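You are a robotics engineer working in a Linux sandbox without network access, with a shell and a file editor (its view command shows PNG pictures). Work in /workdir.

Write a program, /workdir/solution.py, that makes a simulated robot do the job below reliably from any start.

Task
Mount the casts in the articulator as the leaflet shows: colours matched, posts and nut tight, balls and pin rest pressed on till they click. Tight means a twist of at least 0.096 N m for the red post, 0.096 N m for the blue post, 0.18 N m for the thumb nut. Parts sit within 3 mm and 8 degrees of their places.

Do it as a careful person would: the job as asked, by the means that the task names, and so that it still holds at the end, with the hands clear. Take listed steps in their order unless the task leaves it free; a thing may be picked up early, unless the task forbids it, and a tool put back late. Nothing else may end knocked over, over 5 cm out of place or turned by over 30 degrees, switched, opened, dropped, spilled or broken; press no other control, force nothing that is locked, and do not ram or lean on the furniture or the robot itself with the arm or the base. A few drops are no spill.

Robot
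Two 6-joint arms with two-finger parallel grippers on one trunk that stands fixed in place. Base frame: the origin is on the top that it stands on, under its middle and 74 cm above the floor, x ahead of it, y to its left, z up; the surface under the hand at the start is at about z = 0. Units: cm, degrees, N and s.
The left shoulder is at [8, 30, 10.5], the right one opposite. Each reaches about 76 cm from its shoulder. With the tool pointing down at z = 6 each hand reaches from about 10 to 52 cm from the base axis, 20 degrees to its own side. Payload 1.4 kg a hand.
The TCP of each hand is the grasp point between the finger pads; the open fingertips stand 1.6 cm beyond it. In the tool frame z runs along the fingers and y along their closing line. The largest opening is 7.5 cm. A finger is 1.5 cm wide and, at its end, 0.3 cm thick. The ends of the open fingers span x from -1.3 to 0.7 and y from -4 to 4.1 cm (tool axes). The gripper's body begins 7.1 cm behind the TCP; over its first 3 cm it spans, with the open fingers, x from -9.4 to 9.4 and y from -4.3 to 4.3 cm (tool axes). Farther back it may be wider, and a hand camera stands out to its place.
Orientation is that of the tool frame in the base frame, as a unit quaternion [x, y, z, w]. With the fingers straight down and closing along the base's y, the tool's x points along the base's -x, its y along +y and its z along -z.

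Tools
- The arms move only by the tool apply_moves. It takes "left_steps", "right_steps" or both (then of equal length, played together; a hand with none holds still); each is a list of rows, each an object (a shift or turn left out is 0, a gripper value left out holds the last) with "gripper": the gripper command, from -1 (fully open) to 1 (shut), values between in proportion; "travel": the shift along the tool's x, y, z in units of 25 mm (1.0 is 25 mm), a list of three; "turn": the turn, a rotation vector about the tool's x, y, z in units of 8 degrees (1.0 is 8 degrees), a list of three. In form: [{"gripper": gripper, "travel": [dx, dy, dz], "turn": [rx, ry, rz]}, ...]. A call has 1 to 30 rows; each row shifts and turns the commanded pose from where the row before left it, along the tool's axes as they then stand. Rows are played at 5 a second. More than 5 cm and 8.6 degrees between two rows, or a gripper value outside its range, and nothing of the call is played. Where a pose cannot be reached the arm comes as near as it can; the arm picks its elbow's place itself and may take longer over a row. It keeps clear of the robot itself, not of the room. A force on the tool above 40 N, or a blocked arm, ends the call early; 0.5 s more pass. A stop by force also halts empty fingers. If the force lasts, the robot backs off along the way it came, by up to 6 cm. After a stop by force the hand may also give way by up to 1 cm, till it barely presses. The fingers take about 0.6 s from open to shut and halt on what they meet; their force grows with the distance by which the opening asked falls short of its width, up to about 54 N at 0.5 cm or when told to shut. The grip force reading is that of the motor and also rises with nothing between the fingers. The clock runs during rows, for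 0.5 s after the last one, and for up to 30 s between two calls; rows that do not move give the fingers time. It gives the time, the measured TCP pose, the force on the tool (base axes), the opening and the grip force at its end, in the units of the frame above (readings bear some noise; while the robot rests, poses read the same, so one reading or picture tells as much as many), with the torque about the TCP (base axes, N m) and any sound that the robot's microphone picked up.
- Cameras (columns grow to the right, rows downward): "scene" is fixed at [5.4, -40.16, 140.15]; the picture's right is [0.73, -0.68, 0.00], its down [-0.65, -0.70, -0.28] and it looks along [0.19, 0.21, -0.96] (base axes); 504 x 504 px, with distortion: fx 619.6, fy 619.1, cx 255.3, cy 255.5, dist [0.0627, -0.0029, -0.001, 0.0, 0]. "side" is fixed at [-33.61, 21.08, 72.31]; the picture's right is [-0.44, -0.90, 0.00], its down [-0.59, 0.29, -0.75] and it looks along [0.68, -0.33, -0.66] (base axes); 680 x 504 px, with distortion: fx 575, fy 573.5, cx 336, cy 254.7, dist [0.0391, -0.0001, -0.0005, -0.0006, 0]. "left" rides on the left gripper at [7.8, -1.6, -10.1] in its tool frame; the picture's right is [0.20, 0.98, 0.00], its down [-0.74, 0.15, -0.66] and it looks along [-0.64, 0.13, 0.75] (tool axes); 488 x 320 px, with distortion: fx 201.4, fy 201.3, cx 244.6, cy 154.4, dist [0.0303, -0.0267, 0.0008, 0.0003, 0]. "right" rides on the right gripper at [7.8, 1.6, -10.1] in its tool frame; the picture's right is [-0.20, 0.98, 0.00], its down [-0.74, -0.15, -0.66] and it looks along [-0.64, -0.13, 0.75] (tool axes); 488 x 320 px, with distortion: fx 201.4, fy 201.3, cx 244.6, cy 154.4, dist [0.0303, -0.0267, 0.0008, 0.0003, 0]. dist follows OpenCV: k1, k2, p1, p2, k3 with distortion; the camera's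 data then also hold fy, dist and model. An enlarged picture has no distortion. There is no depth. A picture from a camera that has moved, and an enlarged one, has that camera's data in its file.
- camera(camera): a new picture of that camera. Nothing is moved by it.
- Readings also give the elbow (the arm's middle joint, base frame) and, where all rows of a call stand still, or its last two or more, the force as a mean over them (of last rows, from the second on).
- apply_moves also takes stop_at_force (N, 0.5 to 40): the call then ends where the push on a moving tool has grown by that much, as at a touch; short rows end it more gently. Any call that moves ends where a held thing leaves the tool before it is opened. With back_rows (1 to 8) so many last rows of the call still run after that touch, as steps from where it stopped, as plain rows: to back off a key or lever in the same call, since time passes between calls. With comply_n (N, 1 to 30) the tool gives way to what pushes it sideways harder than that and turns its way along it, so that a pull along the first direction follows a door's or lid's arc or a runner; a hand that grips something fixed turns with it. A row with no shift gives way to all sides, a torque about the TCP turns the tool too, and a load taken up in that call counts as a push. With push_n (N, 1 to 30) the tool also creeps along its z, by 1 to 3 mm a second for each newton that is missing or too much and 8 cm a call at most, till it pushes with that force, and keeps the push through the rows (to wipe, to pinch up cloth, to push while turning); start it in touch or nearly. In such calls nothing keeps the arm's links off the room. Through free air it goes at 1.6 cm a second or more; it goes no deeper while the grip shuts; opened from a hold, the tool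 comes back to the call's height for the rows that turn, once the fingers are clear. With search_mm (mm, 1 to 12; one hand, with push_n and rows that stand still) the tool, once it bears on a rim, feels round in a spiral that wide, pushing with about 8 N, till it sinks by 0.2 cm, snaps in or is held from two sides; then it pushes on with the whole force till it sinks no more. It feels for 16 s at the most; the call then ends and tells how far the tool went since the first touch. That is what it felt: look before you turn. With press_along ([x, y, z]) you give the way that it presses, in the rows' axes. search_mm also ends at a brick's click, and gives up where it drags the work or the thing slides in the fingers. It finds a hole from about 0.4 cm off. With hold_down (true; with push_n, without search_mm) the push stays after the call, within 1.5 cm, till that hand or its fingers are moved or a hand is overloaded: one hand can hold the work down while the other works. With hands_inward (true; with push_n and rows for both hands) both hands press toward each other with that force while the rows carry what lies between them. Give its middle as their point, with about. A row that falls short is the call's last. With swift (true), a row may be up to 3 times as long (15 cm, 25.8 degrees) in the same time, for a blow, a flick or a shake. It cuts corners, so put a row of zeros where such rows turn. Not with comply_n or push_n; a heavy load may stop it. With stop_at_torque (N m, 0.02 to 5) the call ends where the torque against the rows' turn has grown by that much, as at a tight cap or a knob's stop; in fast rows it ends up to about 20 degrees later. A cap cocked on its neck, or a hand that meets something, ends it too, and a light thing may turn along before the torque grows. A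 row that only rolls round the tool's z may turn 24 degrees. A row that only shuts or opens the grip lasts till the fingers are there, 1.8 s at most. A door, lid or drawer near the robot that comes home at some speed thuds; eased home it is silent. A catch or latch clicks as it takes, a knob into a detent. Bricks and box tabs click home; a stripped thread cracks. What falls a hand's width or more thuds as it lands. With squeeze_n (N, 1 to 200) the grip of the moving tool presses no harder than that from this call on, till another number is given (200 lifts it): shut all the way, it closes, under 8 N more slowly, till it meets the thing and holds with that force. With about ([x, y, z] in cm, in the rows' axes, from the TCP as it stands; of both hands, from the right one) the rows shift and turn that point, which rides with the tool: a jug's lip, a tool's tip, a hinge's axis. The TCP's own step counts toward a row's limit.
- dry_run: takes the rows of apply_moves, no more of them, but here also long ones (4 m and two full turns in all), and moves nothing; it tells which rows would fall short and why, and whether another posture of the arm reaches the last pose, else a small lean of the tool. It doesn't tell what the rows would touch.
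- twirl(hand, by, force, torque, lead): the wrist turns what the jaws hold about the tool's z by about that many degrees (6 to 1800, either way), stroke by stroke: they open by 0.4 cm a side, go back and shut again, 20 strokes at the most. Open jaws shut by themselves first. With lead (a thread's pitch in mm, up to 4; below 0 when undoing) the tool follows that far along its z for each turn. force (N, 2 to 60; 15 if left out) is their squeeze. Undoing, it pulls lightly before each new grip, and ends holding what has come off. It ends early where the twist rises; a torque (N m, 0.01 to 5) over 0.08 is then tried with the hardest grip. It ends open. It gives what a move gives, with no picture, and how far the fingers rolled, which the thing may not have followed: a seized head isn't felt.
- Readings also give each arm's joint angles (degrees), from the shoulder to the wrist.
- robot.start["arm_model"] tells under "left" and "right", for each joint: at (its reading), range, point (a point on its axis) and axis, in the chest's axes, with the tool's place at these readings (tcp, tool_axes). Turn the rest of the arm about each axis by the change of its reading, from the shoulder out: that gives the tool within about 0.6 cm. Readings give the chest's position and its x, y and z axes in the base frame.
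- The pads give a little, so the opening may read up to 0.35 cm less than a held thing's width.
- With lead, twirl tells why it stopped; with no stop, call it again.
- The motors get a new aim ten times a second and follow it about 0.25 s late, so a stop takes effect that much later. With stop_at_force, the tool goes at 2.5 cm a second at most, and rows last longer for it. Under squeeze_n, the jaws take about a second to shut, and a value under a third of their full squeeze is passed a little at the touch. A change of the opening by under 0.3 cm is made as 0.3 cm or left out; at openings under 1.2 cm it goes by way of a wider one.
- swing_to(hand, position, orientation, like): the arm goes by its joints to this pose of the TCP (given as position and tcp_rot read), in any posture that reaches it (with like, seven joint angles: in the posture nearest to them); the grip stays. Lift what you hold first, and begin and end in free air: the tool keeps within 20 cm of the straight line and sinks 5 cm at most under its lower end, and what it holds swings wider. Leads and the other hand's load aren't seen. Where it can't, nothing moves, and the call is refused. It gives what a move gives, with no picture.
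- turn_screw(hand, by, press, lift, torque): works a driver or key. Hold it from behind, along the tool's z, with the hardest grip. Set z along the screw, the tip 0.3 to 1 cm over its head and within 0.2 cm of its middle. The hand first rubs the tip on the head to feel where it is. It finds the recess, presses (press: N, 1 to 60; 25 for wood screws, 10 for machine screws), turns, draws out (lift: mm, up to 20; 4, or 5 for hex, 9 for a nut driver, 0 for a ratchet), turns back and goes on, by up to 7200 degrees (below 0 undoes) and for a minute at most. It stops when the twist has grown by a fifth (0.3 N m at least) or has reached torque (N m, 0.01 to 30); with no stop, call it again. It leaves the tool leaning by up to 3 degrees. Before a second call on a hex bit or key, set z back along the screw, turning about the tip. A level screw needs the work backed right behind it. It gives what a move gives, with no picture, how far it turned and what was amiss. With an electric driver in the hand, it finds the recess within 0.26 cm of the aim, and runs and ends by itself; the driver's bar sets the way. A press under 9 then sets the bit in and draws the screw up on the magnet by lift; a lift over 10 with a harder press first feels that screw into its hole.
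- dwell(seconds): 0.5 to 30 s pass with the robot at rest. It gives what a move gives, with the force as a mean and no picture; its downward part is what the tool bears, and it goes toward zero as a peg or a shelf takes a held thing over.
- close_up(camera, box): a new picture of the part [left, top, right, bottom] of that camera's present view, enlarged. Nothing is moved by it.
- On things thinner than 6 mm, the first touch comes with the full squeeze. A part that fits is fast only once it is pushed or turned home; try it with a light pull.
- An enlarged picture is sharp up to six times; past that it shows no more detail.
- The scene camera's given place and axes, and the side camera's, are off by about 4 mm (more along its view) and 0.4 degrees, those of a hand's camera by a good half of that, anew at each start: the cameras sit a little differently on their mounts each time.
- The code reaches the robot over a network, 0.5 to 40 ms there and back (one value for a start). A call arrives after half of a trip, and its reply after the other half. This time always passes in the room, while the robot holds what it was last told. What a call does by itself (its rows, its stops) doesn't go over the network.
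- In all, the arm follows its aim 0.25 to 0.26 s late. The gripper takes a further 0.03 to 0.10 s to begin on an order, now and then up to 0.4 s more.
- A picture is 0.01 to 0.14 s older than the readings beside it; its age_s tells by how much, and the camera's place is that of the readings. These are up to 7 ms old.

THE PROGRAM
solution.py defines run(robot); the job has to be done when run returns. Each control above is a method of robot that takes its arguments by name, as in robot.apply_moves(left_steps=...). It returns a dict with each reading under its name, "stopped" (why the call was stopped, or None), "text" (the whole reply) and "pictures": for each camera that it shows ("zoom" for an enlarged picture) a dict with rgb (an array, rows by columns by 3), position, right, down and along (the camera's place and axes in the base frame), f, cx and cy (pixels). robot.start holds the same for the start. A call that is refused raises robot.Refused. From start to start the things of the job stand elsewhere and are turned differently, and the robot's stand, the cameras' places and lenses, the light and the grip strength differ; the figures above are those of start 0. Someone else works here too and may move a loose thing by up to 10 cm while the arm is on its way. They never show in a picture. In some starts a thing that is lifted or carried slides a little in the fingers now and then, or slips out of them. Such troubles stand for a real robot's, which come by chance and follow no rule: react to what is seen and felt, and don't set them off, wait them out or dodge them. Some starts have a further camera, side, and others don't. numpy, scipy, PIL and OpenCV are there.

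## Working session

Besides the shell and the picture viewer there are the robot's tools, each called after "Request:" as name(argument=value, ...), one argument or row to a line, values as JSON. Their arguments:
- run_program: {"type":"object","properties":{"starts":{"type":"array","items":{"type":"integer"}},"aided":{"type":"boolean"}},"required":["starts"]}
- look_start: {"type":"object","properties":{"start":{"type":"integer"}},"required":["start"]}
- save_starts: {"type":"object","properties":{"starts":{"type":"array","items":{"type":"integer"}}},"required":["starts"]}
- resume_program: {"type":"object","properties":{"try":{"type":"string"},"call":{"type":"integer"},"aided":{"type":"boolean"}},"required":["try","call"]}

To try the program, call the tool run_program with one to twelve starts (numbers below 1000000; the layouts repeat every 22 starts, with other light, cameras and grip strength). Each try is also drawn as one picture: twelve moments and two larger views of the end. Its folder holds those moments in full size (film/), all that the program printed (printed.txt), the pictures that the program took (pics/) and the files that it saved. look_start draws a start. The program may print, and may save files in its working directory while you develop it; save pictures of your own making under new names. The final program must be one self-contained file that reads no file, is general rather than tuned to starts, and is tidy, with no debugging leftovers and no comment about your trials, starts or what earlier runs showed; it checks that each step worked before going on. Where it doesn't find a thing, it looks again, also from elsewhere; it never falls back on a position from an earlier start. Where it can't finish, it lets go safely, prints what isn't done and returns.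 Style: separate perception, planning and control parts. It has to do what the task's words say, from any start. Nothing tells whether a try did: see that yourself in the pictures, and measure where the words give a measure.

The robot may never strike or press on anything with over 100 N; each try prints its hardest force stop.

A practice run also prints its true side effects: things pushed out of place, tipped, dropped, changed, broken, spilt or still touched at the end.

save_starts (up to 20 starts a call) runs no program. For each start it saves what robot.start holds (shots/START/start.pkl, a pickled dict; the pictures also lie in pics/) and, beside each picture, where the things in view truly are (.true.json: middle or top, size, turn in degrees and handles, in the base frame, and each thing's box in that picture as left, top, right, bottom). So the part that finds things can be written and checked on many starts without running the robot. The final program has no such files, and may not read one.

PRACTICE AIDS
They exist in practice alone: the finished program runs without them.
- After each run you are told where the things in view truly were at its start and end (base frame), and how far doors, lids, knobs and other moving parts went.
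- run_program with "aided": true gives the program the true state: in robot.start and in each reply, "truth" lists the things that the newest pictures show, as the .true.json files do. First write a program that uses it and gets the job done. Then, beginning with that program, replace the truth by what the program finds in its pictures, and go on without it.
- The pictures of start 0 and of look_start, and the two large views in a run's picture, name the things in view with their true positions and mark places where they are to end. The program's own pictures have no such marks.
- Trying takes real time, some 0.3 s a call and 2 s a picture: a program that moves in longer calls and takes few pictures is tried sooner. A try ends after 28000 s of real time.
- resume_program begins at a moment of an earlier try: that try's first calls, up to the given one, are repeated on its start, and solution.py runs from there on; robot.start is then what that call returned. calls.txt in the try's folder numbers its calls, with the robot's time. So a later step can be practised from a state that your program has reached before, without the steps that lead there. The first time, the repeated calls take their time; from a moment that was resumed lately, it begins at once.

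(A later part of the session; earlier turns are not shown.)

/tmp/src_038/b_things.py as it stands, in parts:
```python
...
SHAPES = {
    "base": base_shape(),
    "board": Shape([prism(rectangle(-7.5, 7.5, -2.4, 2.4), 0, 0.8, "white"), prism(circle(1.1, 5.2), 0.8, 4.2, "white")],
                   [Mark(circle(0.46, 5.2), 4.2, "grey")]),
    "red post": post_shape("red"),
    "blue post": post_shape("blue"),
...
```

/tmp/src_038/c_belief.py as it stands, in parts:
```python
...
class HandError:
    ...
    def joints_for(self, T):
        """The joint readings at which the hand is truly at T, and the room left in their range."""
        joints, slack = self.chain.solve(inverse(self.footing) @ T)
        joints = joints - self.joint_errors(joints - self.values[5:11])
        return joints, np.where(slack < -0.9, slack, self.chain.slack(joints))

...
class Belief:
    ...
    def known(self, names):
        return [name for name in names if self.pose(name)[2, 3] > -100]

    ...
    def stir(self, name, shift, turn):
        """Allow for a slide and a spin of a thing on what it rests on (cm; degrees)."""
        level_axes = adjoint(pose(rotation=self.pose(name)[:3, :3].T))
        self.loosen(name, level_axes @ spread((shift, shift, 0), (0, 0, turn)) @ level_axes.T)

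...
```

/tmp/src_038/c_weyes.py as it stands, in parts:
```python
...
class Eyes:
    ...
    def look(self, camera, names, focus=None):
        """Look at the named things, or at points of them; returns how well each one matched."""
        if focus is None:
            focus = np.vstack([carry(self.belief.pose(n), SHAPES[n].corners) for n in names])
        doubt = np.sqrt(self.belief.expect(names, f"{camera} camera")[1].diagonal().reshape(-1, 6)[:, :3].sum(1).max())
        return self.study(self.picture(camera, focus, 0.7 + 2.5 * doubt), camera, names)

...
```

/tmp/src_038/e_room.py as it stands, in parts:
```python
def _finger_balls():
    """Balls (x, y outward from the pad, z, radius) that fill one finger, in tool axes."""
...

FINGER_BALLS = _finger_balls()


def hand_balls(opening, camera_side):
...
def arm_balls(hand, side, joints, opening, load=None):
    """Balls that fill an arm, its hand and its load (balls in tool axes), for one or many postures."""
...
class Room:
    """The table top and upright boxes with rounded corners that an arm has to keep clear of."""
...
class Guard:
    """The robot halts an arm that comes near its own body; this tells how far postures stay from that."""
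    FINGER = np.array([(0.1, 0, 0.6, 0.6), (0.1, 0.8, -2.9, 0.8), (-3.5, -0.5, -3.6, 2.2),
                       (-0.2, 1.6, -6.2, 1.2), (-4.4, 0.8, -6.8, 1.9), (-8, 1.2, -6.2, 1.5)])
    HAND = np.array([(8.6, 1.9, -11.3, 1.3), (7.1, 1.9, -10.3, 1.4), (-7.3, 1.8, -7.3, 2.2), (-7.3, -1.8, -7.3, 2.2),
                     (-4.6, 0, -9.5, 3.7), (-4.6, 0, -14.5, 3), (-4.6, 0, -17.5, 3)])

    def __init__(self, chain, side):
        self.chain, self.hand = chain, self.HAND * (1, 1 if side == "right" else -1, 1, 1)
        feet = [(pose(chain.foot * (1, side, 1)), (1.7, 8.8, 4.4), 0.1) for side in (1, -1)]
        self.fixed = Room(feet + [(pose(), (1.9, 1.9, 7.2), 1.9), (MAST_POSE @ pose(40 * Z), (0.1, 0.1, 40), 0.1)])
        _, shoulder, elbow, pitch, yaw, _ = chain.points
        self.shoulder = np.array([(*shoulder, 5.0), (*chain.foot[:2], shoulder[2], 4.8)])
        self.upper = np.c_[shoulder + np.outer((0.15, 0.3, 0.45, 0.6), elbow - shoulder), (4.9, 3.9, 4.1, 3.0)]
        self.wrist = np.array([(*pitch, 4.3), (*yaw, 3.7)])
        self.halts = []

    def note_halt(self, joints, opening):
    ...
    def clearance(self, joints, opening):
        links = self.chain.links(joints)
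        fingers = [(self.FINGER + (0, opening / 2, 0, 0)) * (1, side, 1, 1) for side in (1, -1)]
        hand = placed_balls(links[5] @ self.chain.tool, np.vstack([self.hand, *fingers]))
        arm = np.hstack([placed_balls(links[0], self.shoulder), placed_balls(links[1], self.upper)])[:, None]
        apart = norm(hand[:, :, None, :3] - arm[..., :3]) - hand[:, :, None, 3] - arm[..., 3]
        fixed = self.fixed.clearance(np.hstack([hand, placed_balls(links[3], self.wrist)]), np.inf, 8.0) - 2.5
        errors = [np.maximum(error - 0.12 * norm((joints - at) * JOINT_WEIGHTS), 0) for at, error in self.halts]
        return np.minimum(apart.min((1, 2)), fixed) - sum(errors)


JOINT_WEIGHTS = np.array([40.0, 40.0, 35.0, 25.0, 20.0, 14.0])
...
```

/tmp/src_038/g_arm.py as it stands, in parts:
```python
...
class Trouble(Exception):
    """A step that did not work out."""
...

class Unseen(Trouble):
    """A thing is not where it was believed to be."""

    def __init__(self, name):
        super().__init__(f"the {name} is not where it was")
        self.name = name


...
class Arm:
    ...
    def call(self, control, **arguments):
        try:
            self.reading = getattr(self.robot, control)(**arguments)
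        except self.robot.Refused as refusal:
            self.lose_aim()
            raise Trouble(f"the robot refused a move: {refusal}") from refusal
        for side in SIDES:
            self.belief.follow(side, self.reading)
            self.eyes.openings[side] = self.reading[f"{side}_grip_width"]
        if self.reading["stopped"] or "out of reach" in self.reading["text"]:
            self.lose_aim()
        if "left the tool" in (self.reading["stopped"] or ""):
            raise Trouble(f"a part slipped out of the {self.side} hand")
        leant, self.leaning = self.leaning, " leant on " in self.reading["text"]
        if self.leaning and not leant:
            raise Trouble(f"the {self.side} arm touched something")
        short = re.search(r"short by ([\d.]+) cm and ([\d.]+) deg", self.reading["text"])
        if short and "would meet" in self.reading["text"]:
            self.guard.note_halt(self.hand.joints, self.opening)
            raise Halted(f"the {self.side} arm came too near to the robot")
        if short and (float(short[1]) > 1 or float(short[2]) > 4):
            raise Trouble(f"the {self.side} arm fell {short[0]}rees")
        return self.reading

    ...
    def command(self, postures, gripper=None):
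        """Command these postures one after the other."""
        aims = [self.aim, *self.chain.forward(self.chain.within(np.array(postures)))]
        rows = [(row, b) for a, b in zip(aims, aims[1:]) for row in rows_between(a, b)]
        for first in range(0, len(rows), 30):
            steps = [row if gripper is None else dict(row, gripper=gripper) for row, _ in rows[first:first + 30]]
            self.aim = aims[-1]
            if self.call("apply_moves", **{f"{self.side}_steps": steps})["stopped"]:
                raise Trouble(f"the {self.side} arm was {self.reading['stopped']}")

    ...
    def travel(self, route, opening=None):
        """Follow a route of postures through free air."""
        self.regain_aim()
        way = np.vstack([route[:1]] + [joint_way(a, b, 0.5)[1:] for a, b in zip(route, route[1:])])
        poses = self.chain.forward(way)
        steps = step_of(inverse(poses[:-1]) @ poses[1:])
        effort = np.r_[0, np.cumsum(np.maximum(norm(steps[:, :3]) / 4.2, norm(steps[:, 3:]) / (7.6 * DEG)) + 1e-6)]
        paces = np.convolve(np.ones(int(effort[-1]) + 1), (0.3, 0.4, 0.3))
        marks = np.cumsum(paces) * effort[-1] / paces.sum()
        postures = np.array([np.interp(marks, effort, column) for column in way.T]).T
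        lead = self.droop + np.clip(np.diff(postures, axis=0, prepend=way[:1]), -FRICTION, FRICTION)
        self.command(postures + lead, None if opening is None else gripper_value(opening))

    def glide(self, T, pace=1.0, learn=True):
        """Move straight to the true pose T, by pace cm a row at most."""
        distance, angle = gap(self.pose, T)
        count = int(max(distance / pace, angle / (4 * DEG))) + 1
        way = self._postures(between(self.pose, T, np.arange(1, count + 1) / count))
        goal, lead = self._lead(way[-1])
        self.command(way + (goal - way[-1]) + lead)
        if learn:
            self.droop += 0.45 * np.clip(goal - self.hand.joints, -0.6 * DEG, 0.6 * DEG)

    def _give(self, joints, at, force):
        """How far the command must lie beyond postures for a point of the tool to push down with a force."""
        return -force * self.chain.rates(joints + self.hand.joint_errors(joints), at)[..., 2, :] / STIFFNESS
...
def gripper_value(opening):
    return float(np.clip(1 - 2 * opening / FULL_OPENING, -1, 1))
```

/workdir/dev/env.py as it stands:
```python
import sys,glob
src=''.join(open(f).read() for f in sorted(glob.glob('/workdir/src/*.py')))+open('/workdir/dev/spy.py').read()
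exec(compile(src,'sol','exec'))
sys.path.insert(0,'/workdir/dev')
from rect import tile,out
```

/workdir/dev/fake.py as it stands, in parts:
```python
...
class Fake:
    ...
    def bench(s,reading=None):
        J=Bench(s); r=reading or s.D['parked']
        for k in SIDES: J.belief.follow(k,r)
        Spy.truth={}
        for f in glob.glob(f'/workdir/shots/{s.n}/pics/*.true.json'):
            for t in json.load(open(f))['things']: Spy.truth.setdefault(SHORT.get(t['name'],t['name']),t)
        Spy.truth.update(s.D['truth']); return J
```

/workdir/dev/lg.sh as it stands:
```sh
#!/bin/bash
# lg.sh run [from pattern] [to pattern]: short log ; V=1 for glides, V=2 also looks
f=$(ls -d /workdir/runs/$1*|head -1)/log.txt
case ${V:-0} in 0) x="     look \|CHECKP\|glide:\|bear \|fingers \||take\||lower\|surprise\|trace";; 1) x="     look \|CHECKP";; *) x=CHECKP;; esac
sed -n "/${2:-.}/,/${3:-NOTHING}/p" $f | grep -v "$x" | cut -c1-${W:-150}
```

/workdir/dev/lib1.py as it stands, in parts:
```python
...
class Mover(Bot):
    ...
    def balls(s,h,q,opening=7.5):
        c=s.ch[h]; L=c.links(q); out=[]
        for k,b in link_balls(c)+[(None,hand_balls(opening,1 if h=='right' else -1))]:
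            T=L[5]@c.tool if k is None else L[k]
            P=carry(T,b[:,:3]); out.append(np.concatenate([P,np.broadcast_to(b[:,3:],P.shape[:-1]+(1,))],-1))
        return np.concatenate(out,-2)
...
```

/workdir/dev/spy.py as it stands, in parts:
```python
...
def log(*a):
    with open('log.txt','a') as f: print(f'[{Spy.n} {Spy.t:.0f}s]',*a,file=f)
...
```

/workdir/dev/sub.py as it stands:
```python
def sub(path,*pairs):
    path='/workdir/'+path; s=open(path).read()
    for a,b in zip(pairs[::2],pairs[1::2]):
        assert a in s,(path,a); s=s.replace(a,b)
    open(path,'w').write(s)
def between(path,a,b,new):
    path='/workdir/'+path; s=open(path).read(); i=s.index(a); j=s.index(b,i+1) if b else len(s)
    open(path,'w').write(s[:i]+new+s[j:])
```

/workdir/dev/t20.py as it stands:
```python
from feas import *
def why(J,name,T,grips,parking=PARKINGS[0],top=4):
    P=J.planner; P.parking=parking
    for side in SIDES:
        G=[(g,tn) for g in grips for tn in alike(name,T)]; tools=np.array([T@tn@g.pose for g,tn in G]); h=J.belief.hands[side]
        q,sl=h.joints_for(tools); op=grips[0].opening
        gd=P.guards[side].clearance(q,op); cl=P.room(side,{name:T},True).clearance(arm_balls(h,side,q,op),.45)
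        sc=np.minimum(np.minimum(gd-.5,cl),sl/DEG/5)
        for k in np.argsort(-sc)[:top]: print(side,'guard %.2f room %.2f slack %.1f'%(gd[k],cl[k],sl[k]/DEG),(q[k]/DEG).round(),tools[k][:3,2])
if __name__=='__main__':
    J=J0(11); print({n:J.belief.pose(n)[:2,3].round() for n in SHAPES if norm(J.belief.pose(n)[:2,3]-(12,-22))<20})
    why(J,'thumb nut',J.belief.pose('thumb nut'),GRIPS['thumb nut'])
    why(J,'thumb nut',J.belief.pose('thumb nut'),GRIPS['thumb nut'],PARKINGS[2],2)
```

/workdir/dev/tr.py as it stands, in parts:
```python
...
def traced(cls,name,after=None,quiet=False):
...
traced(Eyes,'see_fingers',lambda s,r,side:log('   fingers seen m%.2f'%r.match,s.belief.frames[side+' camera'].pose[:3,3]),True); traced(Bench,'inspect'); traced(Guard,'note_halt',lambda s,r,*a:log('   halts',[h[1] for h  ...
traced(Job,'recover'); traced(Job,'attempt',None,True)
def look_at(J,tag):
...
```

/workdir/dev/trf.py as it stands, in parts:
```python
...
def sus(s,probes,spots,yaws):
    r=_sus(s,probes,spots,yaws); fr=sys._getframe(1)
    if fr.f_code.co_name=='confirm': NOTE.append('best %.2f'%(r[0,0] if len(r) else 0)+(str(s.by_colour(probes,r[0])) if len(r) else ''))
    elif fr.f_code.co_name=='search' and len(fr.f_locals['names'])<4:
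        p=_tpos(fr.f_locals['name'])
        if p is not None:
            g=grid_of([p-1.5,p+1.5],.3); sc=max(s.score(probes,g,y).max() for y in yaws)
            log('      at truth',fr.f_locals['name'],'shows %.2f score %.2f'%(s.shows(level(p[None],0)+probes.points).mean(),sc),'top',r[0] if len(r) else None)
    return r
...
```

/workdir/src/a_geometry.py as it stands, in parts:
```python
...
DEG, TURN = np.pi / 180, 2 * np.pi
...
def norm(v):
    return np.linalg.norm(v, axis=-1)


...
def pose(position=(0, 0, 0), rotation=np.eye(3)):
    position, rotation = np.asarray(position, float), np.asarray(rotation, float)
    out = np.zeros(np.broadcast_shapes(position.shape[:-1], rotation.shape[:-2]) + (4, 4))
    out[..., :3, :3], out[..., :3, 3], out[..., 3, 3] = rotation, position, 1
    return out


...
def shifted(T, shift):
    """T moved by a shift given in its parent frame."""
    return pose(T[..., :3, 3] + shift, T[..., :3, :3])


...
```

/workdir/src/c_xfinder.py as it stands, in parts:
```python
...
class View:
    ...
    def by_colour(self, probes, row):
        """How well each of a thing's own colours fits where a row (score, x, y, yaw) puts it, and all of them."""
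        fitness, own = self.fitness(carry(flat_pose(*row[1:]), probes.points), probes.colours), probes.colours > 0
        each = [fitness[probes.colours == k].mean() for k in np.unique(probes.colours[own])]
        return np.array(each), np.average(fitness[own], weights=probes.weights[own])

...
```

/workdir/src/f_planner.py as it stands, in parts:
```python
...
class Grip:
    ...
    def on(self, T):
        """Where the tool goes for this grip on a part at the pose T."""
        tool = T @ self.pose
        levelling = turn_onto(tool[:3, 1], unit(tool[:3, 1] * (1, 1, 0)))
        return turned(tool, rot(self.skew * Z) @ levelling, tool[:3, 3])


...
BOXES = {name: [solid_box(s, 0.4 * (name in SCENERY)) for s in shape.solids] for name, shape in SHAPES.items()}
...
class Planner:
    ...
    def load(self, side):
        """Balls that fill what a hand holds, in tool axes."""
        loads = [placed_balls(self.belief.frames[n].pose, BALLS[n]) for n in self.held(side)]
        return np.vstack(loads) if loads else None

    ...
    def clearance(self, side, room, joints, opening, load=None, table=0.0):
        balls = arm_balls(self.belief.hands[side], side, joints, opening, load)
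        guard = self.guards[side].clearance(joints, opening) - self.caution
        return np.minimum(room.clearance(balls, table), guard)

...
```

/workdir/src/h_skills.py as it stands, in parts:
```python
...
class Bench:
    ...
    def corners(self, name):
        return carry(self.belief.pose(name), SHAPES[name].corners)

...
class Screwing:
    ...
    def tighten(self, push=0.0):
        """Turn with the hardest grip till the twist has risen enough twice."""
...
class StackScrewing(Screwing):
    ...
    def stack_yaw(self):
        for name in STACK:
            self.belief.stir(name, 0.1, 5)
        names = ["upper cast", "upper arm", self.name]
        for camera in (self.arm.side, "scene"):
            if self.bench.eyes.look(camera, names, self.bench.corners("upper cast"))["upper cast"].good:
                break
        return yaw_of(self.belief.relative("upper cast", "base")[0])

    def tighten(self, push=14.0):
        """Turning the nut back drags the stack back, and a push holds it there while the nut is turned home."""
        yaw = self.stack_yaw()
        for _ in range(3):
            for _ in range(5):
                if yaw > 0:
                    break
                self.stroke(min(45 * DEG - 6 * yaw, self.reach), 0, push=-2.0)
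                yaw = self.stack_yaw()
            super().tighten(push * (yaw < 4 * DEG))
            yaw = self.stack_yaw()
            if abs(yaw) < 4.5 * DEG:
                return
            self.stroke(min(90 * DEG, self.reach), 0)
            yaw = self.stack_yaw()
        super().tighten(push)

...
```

```bash
cd /workdir; V=1 dev/lg.sh 036_start10 422 445 | cut -c1-200 | head -30; python3 dev/view.py 036_start10 429 1 2>&1 | tail -1; ls runs/036_start10/film | head -20; cat dev/t22.py | head -20
```

```text
[422 574s]    = red ball: true xy [0.11 0.03] z [9.3, 11.9] yaw -38 tilt 0 | belief [-0.04  0.02  0.01] yaw 140.7 tilt 0.2
[422 574s] DONE red ball cpu 70 20:12
[422 574s]    = red ball: true xy [0.11 0.03] z [9.3, 11.9] yaw -38 tilt 0 | belief [-0.04  0.02  0.01] yaw 140.7 tilt 0.2
[422 574s] do green plate
[423 574s]    plan leg(left grip(tilt 20) [36.44  9.98  1.5 ] c4.1 last) -14.999999999999998
[423 574s] ||take left green plate grip(tilt 20)
[430 582s]     > apply_moves {'the left forearm leant on something, up to 15 N': ''}
[430 582s] |||||TROUBLE in glide : the left arm touched something @ ['glide', 'command', 'call']
[430 582s] |recover green plate the left arm touched something
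[431 583s]     > dwell {'the left forearm leant on something, up to 14 N': ''}
[431 583s]    astray 21.27 -1.51 115.8
[432 584s]     > apply_moves {'the left forearm leant on something, up to 12 N': ''}
[432 584s]    fingers 7.49 0.0 {}
[433 585s]     > apply_moves {'the left forearm leant on something, up to 10 N': ''}
[434 585s]    plan leg(left grip(tilt 10) [36.44  9.99  1.5 ] c3.5 last) -14.999999999999998
[434 585s] ||take left green plate grip(tilt 10)
[442 594s]   truth green plate [19.5, 24.1, 0.8] yaw 29.0 tilt 0 [0.0, 1.6] belief [20.16 23.68  0.79] yaw 28.4 tilt 0.0
[443 596s]    fingers 5.5 16.5 {'squeeze_n': 20.0}
00_0s.png
01_35s.png
02_87s.png
03_128s.png
04_184s.png
05_297s.png
06_417s.png
07_637s.png
08_744s.png
09_870s.png
10_1072s.png
11_1221s.png
from t20 import *
class NoRobot: start=None
def load_cp(run,k): return restore(None,f'/workdir/runs/{run}/cp_{k}.pkl')
if __name__=='__main__':
    job=load_cp('035_start4',11); J=job.bench; b=J.belief
    for n in ('upper arm','leaflet'): T=b.pose(n); print(n,T[:3,3],yaw_of(T)/DEG)
    print([ (t['name'],t['centre'],t['yaw'],t['size']) for t in Spy.truth.values() if t['name']=='leaflet'])
    why(J,'upper arm',b.pose('upper arm'),GRIPS['upper arm']+OFF_CENTRE_GRIPS['upper arm'])
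    s=STEPS[11]; print('seat'); why(J,'upper arm',J.seat(s),GRIPS['upper arm'])
    for side in SIDES: print(side,J.planner.grip_costs(side,'upper arm',GRIPS['upper arm'],J.seat(s),s.entry+.7)[0])
```

```bash
cd /workdir; ls runs/036_start10/looks | grep -E "04(2|3|4)" | tr '\n' ' '; sed -n '428,434p' runs/036_start10/calls.txt | cut -c1-250; cd dev; cat > /tmp/a.py <<'E'
import sys; sys.path.insert(0,'/workdir/dev')
from env import *
for k in sorted(glob.glob('/workdir/runs/036_start10/looks/04[234]*.pkl')):
    d=pickle.load(open(k,'rb')); b=pickle.loads(d['state'])[0]; h=b.hands['left']
    print(k[-8:],d['camera'],(h.joints/DEG).round(),h.pose[:3,3],'tilt',np.arccos(-h.pose[2,2])/DEG)
    if k.endswith('0429.pkl'): print(arm_balls(h,'left',h.joints,7)[:17].round(0).tolist()); print({n:b.pose(n)[:3,3].round().tolist() for n in b.known(SHAPES)})
E
python3 /tmp/a.py
```

```text
0042.pkl 0042.png 0425.pkl 0425.png 0427.pkl 0427.png 0429.pkl 0429.png 0436.pkl 0436.png 0438.pkl 0438.png 0440.pkl 0440.png 0442.pkl 0442.png 0445.pkl 0445.png 0447.pkl 0447.png 0449.pkl 0449.png 428 581.4 s apply_moves
429 581.4 s close_up
430 582.4 s apply_moves
431 583.4 s dwell
432 584.2 s apply_moves
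433 585.3 s apply_moves
434 585.3 s close_up
0425.pkl left [ 43.  -1. 127.  73. 100.  23.] [16.9  21.22  5.38] tilt 20.330894800305686
0427.pkl left [ 43.  -1. 127.  73. 101. -32.] [20.04 23.75  6.17] tilt 20.457232194242316
0429.pkl left [ 43.   2. 131.  67. 101. -32.] [20.05 23.79  3.66] tilt 20.32553468155915
[[8.0, 28.0, 18.0, 5.0], [8.0, 28.0, 23.0, 5.0], [8.0, 28.0, 28.0, 5.0], [8.0, 28.0, 32.0, 5.0], [8.0, 28.0, 37.0, 5.0], [12.0, 24.0, 39.0, 4.0], [14.0, 22.0, 36.0, 4.0], [16.0, 20.0, 34.0, 4.0], [18.0, 18.0, 32.0, 4.0], [20.0, 16.0, 29.0, 4.0], [22.0, 14.0, 27.0, 4.0], [24.0, 13.0, 25.0, 4.0], [25.0, 12.0, 21.0, 5.0], [25.0, 12.0, 17.0, 5.0], [24.0, 13.0, 17.0, 4.0], [22.0, 14.0, 18.0, 4.0], [24.0, 25.0, 2.0, 0.0]]
{'base': [36.0, 10.0, 0.0], 'board': [45.0, 32.0, -0.0], 'red post': [38.0, 2.0, 2.0], 'blue post': [29.0, 9.0, 2.0], 'beam': [33.0, 5.0, 8.0], 'red ball': [38.0, 2.0, 9.0], 'blue ball': [29.0, 9.0, 9.0], 'green plate': [20.0, 24.0, -0.0], 'pin rest': [21.0, 32.0, -0.0], 'lower cast': [18.0, -6.0, 0.0], 'wax bite': [8.0, -16.0, 0.0], 'upper cast': [26.0, -0.0, 0.0], 'orange plate': [12.0, 9.0, -0.0], 'upper arm': [63.0, 19.0, -0.0], 'incisal pin': [41.0, 28.0, 1.0], 'thumb nut': [19.0, 14.0, -0.0], 'leaflet': [40.0, -11.0, 0.0], 'wax box': [86.0, 15.0, 0.0]}
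0436.pkl left [  47.  -17.  136.   68.   98. -115.] [23.12 21.03  5.66] tilt 10.090151184633514
0438.pkl left [ 46. -17. 136.  68.  98. -61.] [20.27 23.82  5.97] tilt 9.963758364180821
0440.pkl left [ 46. -15. 141.  62.  98. -60.] [20.11 23.98  3.62] tilt 10.07581394857515
0442.pkl left [ 47. -14. 144.  57.  98. -60.] [20.15 23.92  1.97] tilt 10.03463181307293
0445.pkl left [ 47. -16. 142.  61.  99. -60.] [20.05 23.97  3.4 ] tilt 10.084123415602566
0447.pkl left [26. 37. 73. 81. 84. 33.] [36.31 10.2   6.13] tilt 9.937343771044752
0449.pkl left [26. 38. 75. 77. 84. 34.] [36.47 10.12  4.27] tilt 9.928955426720222
```

```bash
cd /workdir; cat dev/t35.py; cd dev; python3 t35.py 036_start10 base "blue post" beam | head -20; cat > /tmp/a.py <<'E'
import sys; sys.path.insert(0,'/workdir/dev')
from env import *
from t22 import load_cp
for run,cp,k,side in (('036_start10',5,'0429','left'),('035_start2',3,'0304','right')):
    d=pickle.load(open(f'/workdir/runs/{run}/looks/{k}.pkl','rb')); b=pickle.loads(d['state'])[0]; h=b.hands[side]
    T=shifted(h.pose,-1.7*Z); q=h.joints_for(T)[0]; B=arm_balls(h,side,q,7)[:16]; print(run,(q/DEG).round())
    for n in b.known(SHAPES):
        r=Room([(b.pose(n)@pose(c),hv,ro) for c,hv,ro in BOXES[n]]); c=r.clearance(B[:,None],np.inf)
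        if c.min()<4: print('  ',n,c.min(),c.argmin(),B[c.argmin()])
E
python3 /tmp/a.py
```

```text
"""t35.py run name..: when things truly moved"""
from view import *
run=sys.argv[1]; last={}
for n in looks_of(run):
    t=pickle.load(open(f'/workdir/runs/{run}/looks/{n:04d}.pkl','rb'))['truth']
    for name in sys.argv[2:]:
        if name in t:
            v=(t[name]['centre'],t[name]['yaw'],t[name]['tilt'],t[name].get('foot_top_z'))
            if v!=last.get(name): print(n,name,v); last[name]=v
25 base ([36.3, 11.1, 1.4], 145.0, 0, [0.0, 2.7])
25 blue post ([44.3, 32.6, 5.2], -136.0, 0, [0.8, 9.6])
25 beam ([48.1, 24.7, 0.5], -131.0, 0, [0.0, 1.0])
48 blue post ([44.2, 32.5, 7.1], -136.0, 0, [2.6, 11.5])
50 blue post ([28.4, 9.2, 9.5], 179.0, 0, [5.1, 13.9])
52 blue post ([28.2, 9.0, 7.7], 179.0, 0, [3.3, 12.1])
54 blue post ([28.1, 9.0, 7.3], 179.0, 0, [2.9, 11.7])
57 blue post ([28.1, 8.9, 6.5], 179.0, 0, [2.1, 10.9])
59 blue post ([28.1, 9.0, 6.3], 180.0, 0, [1.9, 10.7])
75 blue post ([28.1, 9.0, 6.3], -12.0, 0, [1.9, 10.7])
81 blue post ([28.1, 9.0, 6.2], 157.0, 0, [1.8, 10.6])
87 blue post ([28.1, 9.0, 6.2], -35.0, 0, [1.8, 10.6])
93 blue post ([28.1, 9.0, 6.1], 133.0, 0, [1.7, 10.5])
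100 blue post ([28.1, 9.0, 6.0], -58.0, 0, [1.6, 10.4])
106 blue post ([28.1, 9.0, 6.0], 110.0, 0, [1.6, 10.4])
113 blue post ([28.1, 8.9, 5.9], -82.0, 0, [1.5, 10.3])
118 blue post ([28.1, 9.0, 5.9], 179.0, 0, [1.5, 10.3])
123 blue post ([28.1, 9.0, 5.9], 180.0, 0, [1.5, 10.3])
161 blue post ([28.1, 8.9, 5.9], 180.0, 0, [1.5, 10.3])
164 blue post ([28.1, 8.9, 5.9], 179.0, 0, [1.5, 10.3])
036_start10 [ 43.   4. 133.  63. 101. -32.]
   blue post 1.5282855 13 [25.14 11.58 14.84  4.6 ]
   beam 1.8359575 13 [25.14 11.58 14.84  4.6 ]
   blue ball 0.29351568 13 [25.14 11.58 14.84  4.6 ]
035_start2 [ 51.  32. 106.  39.  54. 101.]
   blue post -0.47617722 13 [32.13  2.21 11.69  4.6 ]
   beam -0.634454 13 [32.13  2.21 11.69  4.6 ]
```

```bash
cd /workdir; python3 - <<'E'
import sys; sys.path.insert(0,'dev')
from sub import *
sub('src/f_planner.py','''        balls = arm_balls(self.belief.hands[side], side, joints, opening, load)
        guard =''','''        balls = arm_balls(self.belief.hands[side], side, joints, opening, load)
        balls[..., :LINK_BALLS, 3] += 0.4 + self.caution
        guard =''')
sub('src/e_room.py','FINGER_BALLS = _finger_balls()\n','FINGER_BALLS = _finger_balls()\nLINK_BALLS = 16\n',
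'''        self.halts = []
''','''        self.halts, self.touches = [], []
''',
'''        return np.minimum(apart.min((1, 2)), fixed) - sum(errors)
''','''        touches = [norm((joints - at) * JOINT_WEIGHTS) - 3 for at in self.touches]
        return np.min([np.minimum(apart.min((1, 2)), fixed) - sum(errors), *touches], 0)
''',
'''    """The robot halts an arm that comes near its own body; this tells how far postures stay from that."""''',
'''    """Tells how far postures stay from those in which the robot halts an arm near its own body, or it has touched."""''')
sub('src/g_arm.py','''class Unseen(Trouble):''','''class Touched(Trouble):
    """An arm met something on its way."""


class Unseen(Trouble):''',
'''            raise Trouble(f"the {self.side} arm touched something")''','''            raise Touched(f"the {self.side} arm touched something")''',
'''                raise Trouble(f"the {self.side} arm was {self.reading['stopped']}")''','''                raise Touched(f"the {self.side} arm was {self.reading['stopped']}")''',
'''        self.command(postures + lead, None if opening is None else gripper_value(opening))
''','''        try:
            self.command(postures + lead, None if opening is None else gripper_value(opening))
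        except Touched:
            self.back_out(way)
            raise

    def back_out(self, way):
        """Go back a little along a way on which the arm has met something, and shun that posture from now on."""
        met = self.hand.joints
        here = norm((way - met) * JOINT_WEIGHTS).argmin()
        self.command(way[max(here - 15, 0):here + 1][::-1][::-3][::-1] + self.droop)
        if norm((self.hand.joints - met) * JOINT_WEIGHTS) > 4:
            self.guard.touches.append(met)
''')
sub('src/g_arm.py','way[max(here - 15, 0):here + 1][::-1][::-3][::-1]','way[max(here - 15, 0):here + 1:3][::-1]')
E
(cd dev; python3 feas.py 0 1 2 3 4 5 50 51 8 9 10 > /tmp/g1.txt 2>&1 & python3 feas.py 11 12 13 14 15 16 17 18 19 20 21 > /tmp/g2.txt 2>&1; wait); cat /tmp/g1.txt /tmp/g2.txt | grep -E -- "---|!|\(P|Error" | cut -c1-250; V=1 dev/lg.sh 038_start4 1 2000 | grep -A45 "PLACED nut" | grep -v "look\|fingers" | cut -c1-170 | tail -32;  grep -v "look\|fingers\|surprise" runs/038_start4/log.txt | tail -42 | cut -c1-170
```

```text
11 [35. 14.] 76 bp:l2/l198 rp:l2/l198 b:l2 bb:l5 rb:r5 gp:l5 pr:l3 lc:r2+l4 wb:l4 uc:l3 op:l3 ua:l3+l4 ip:l4 tn:r8!/l198 7s
18 [ 22. -22.] 124 SLIDE r3 bp:r2/r198 rp:r2/r198 b:r3 bb:l5 rb:r3(P-30)+l7(P-30) gp:r4 pr:l4 lc:r3+r6 wb:r4 uc:r7+r3 op:r3 ua:l2+r4 ip:r4 tn:r3/r198 10s
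[797 963s] PLACED nut
[797 963s]    sweep [left, grip(tilt 0), 3.46]
[797 963s] ||run
[805 972s]   truth thumb nut [26.9, 24.6, 13.4] yaw 107.0 tilt 0 [12.6, 14.2] belief [27.   24.87 13.43] yaw 122.0 tilt 1.0
[811 988s]    stroke 188 sq 20 push 0 Tz 0.100 togo 5.48 [12.6, 14.2] -7
[818 1003s]    stroke 188 sq 20 push 0 Tz 0.060 togo 4.95 [12.5, 14.1] -9
[823 1016s]    stroke 188 sq 20 push 0 Tz 0.100 togo 4.43 [12.5, 14.1] -9
[830 1032s]    stroke 188 sq 20 push 0 Tz 0.100 togo 3.91 [12.4, 14.0] -10
[835 1046s]    stroke 188 sq 20 push 0 Tz 0.070 togo 3.39 [12.4, 14.0] -10
[840 1060s]    stroke 188 sq 20 push 0 Tz 0.100 togo 2.86 [12.3, 13.9] -10
[845 1074s]    stroke 188 sq 20 push 0 Tz 0.050 togo 2.34 [12.3, 13.9] -10
[850 1088s]    stroke 188 sq 20 push 0 Tz 0.050 togo 1.82 [12.2, 13.8] -10
[856 1103s]    stroke 188 sq 20 push 0 Tz 0.130 togo 1.30 [12.2, 13.8] -10
[862 1118s]    stroke 188 sq 20 push 0 Tz 0.110 togo 0.77 [12.1, 13.7] -10
[867 1131s]    stroke 188 sq 20 push 0 Tz 0.090 togo 0.25 [12.1, 13.7] -10
[868 1131s]      surprise upper arm as left sees it 23
[868 1131s]    stack yaw -7.1 true -10
[874 1141s]    stroke -88 sq 200 push -2.0 Tz -0.050 togo 0.49 [12.1, 13.7] 4
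[875 1141s]    stack yaw 5.1 true 4
[880 1157s]    stroke 198 sq 200 push 0.0 Tz 0.280 togo -0.06 [12.0, 13.7] -5
[768 930s] DONE incisal pin cpu 161 21:25
[768 930s]    = incisal pin: true xy [-0.07 -0.07] z [2.7, 14.3] yaw 9 tilt 0 | belief [-0.09 -0.1  -0.04] yaw 8.3 tilt 0.2
[768 930s] do thumb nut
[769 930s]    plan leg(left grip(tilt 0) [27.02 24.83 12.04] c2.9 last) -14.999999999999998
[769 930s] ||take left thumb nut grip(tilt 0)
[780 943s]   truth thumb nut [24.0, -10.5, 0.8] yaw 17.0 tilt 0 [0.0, 1.6] belief [ 24.   -10.23   0.78] yaw 33.5 tilt 0.0
[783 946s]    in hand [-0.   -0.03  0.02 -0.25 -0.31 -0.04]
[783 946s] |||lower left thumb nut .
[792 954s]    = thumb nut: true xy [-0.14 -0.06] z [13.4, 15.1] yaw -69 tilt 0 | belief [-0.12 -0.06  1.45] yaw -52.5 tilt 0.2
[793 958s]    glide: miss [-0.04  0.03  0.02] F [1.3 0.3 0.1] (12.7, 0)
[794 958s]    sank to 0.67 [-0. -0.  0.] 12.7 0
[794 958s]    = thumb nut: true xy [-0.13 -0.16] z [12.7, 14.3] yaw -69 tilt 0 | belief [-0.05 -0.14  0.67] yaw -52.1 tilt 0.6
[797 963s]    astray 0.01 0.60 0.8
[797 963s] PLACED nut
[797 963s]    sweep [left, grip(tilt 0), 3.46]
[797 963s] ||run
[805 972s]   truth thumb nut [26.9, 24.6, 13.4] yaw 107.0 tilt 0 [12.6, 14.2] belief [27.   24.87 13.43] yaw 122.0 tilt 1.0
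[811 988s]    stroke 188 sq 20 push 0 Tz 0.100 togo 5.48 [12.6, 14.2] -7
[818 1003s]    stroke 188 sq 20 push 0 Tz 0.060 togo 4.95 [12.5, 14.1] -9
[823 1016s]    stroke 188 sq 20 push 0 Tz 0.100 togo 4.43 [12.5, 14.1] -9
[830 1032s]    stroke 188 sq 20 push 0 Tz 0.100 togo 3.91 [12.4, 14.0] -10
[835 1046s]    stroke 188 sq 20 push 0 Tz 0.070 togo 3.39 [12.4, 14.0] -10
[840 1060s]    stroke 188 sq 20 push 0 Tz 0.100 togo 2.86 [12.3, 13.9] -10
[845 1074s]    stroke 188 sq 20 push 0 Tz 0.050 togo 2.34 [12.3, 13.9] -10
[850 1088s]    stroke 188 sq 20 push 0 Tz 0.050 togo 1.82 [12.2, 13.8] -10
[856 1103s]    stroke 188 sq 20 push 0 Tz 0.130 togo 1.30 [12.2, 13.8] -10
[862 1118s]    stroke 188 sq 20 push 0 Tz 0.110 togo 0.77 [12.1, 13.7] -10
[867 1131s]    stroke 188 sq 20 push 0 Tz 0.090 togo 0.25 [12.1, 13.7] -10
[868 1131s]    stack yaw -7.1 true -10
[874 1141s]    stroke -88 sq 200 push -2.0 Tz -0.050 togo 0.49 [12.1, 13.7] 4
[875 1141s]    stack yaw 5.1 true 4
[880 1157s]    stroke 198 sq 200 push 0.0 Tz 0.280 togo -0.06 [12.0, 13.7] -5
[885 1164s]    stroke 50 sq 200 push 0.0 Tz 0.700 togo -0.20 [12.0, 13.7] -6
[886 1164s]    stack yaw -3.4 true -6
[887 1165s]    = thumb nut: true xy [-0.05  0.05] z [12.0, 13.7] yaw -126 tilt 0 | belief [-0.06 -0.05  0.  ] yaw -53.3 tilt 0.1
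[895 1182s]    off centre [-0.05  0.01 -0.  ]
[895 1182s]    = upper arm: true xy [-0.11 -0.05] z [10.8, 12.5] yaw -1 tilt 0 | belief [-0.05  0.01 -0.03] yaw -0.3 tilt 0.3
[895 1182s]    = orange plate: true xy [-0.05  0.05] z [10.1, 13.2] yaw -7 tilt 0 | belief [-0.04 -0.08 -0.  ] yaw 1.9 tilt 0.5
[895 1182s] CHECKPOINT 14 call 895
[895 1182s] DONE thumb nut cpu 187 21:37
[895 1182s]    = thumb nut: true xy [-0.05  0.05] z [12.0, 13.7] yaw -126 tilt 0 | belief [-0.01  0.01 -0.01] yaw -53.2 tilt 0.2
[896 1184s] END
```

```bash
cd /workdir; for d in runs/03[68]_start*; do if grep -q "stack yaw" $d/log.txt; then echo -n "$(basename $d): "; awk '/PLACED nut/{on=1} on&&/stroke/&&/sq 200/{printf "[%s p%s Tz%s ->%s] ",$4,$8,$10,$NF} on&&/look/&&/upper cast/&&!/beam/{last=$4" "$7" "$8} on&&/stack yaw/{printf "(%s m%s) ",last,$5} END{print ""}' $d/log.txt; fi; done; cat dev/t21.py | head -30
```

```text
036_start1: (r m0.76 l53 m-9.6) [-103 p-2.0 Tz-0.070 ->3] (r m0.76 l54 m2.1) [144 p14.0 Tz0.060 ->1] [144 p14.0 Tz0.590 ->1] [50 p14.0 Tz0.610 ->1] (r m0.71 l55 m0.9) 
036_start10: (l m0.87 l30 m-8.2) [-94 p-2.0 Tz-0.090 ->1] (l m0.80 l38 m1.7) [162 p14.0 Tz0.090 ->0] [162 p14.0 Tz1.150 ->-1] [50 p14.0 Tz0.570 ->2] (l m0.83 l27 m1.3) 
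036_start4: (l m0.72 l20 m-9.0) [-99 p-2.0 Tz-0.080 ->4] (l m0.73 l25 m2.3) [198 p14.0 Tz0.180 ->1] (l m0.78 l20 m2.5) (l m0.78 l19 m3.3) (l m0.78 l20 m3.8) (l m0.79 l19 m3.8) (l m0.70 l26 m2.7) (l m0.66 l24 m3.2) 
036_start50: (l m0.79 l39 m-9.7) [-103 p-2.0 Tz-0.070 ->5] (l m0.79 l36 m3.1) [198 p14.0 Tz0.230 ->4] [198 p14.0 Tz0.650 ->4] [50 p14.0 Tz0.560 ->4] (l m0.77 l39 m3.2) 
036_start8: (l m0.74 l47 m-8.9) [-99 p-2.0 Tz-0.030 ->1] (l m0.76 l48 m0.7) [162 p14.0 Tz0.050 ->0] [162 p14.0 Tz0.540 ->0] [50 p14.0 Tz0.500 ->0] (l m0.78 l46 m0.7) 
038_start12: (l m0.76 l35 m-9.3) [-101 p-2.0 Tz-0.080 ->2] (l m0.71 l41 m0.3) [192 p14.0 Tz0.180 ->2] [50 p14.0 Tz0.450 ->1] [50 p14.0 Tz0.630 ->1] (l m0.74 l40 m1.1) 
038_start15: (l m0.79 l37 m-8.3) [-95 p-2.0 Tz-0.090 ->4] (l m0.77 l37 m2.6) [198 p14.0 Tz0.220 ->2] [50 p14.0 Tz0.860 ->1] [50 p14.0 Tz0.860 ->1] (l m0.84 l38 m1.7) 
038_start19: (l m0.87 l35 m-9.3) [-101 p-2.0 Tz-0.100 ->0] (l m0.84 l37 m0.0) [198 p14.0 Tz0.200 ->-1] [50 p14.0 Tz0.430 ->-2] [50 p14.0 Tz0.410 ->-1] (l m0.87 l34 m-0.1) 
038_start4: (l m0.80 l20 m-7.1) [-88 p-2.0 Tz-0.050 ->4] (l m0.77 l26 m5.1) [198 p0.0 Tz0.280 ->-5] [50 p0.0 Tz0.700 ->-6] (l m0.80 l19 m-3.4) 
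038_start51: (r m0.85 l14 m-6.2) [-82 p-2.0 Tz-0.090 ->-2] (r m0.87 l14 m-0.8) [-50 p-2.0 Tz-0.030 ->0] (r m0.91 l14 m0.2) [198 p14.0 Tz0.130 ->-1] [69 p14.0 Tz0.440 ->-2] [50 p14.0 Tz0.420 ->-1] (r m0.85 l14 m0.3) 
import sys; sys.argv=['x']; __name__='v'
exec(open('/workdir/dev/view.py').read())
for run,lo in (('035_start5',812),('035_start16',678),('035_start3',938),('035_start2',934),('035_start9',780)):
    out_=[]; prev=None
    for n in [k for k in looks_of(run) if k>=lo][::2]:
        d=load_look(run,n)
        if d['names'][0]!='thumb nut': continue
        b,op,vp=pickle.loads(d['state'])
        E=Eyes.__new__(Eyes); E.belief,E.openings,E.viewpoints,E.random=b,op,vp,np.random.default_rng(0)
        for name in ('lower cast','wax bite','upper cast','orange plate','upper arm'): b.stir(name,0.1,1 if name=='upper arm' else 5)
        fits=_study(E,d['pic'],d['camera'],['upper cast','upper arm','thumb nut'])
        t=d['truth']; B=truth_pose('base',t['base']); B[2,3]=0
        T=b.relative('upper cast','base')[0]; A=b.relative('upper arm','base')[0]
        tc=point(inverse(B),t['upper arm']['centre'])-SHAPES['upper arm'].centre
        print(run,n,'m %.2f l %.0f'%(fits['upper cast'].match,fits['upper cast'].length),'yaw %.1f true %.0f'%(yaw_of(T)/DEG,wrap((t['upper cast']['yaw']-t['base']['yaw'])*DEG)/DEG),'arm',A[:2,3],'%.1f'%(yaw_of(A)/DEG),'true',tc[:2],'%.0f'%(wrap((t['upper arm']['yaw']-t['base']['yaw'])*DEG)/DEG))
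```

```bash
cd /workdir; python3 - <<'E'
import sys; sys.path.insert(0,'dev')
from sub import *
sub('src/h_skills.py','''            self.belief.stir(name, 0.1, 5)
        names = ["upper cast", "upper arm", self.name]
        for camera in (self.arm.side, "scene"):
            if self.bench.eyes.look(camera, names, self.bench.corners("upper cast"))["upper cast"].good:
                break
''','''            self.belief.stir(name, 0.1, 7)
        for camera in (self.arm.side, "scene"):
            self.bench.eyes.look(camera, ["upper cast", "upper arm", self.name], self.bench.corners("upper cast"))
''','super().tighten(push * (yaw < 4 * DEG))','super().tighten(push if yaw < 5.5 * DEG else push / 3)')
sub('dev/trf.py',"str(s.by_colour(probes,r[0]))","str(s.by_colour(probes,r[0]))")
sub('dev/tr.py',"traced(Job,'recover');","traced(Bench,'look_down_on',lambda J,r,spot,d:log('   look down on',spot,r.side),True); traced(Arm,'back_out'); traced(Job,'recover');")
E
python3 dev/lint.py 2>&1 | tail -5; python3 build.py spy tr trf
```

```text
attr? close_up 884
attr? equations 1189
attr? Refused 2184
attr? vertices 1189
long lines 42 of 2973
3164 lines
```

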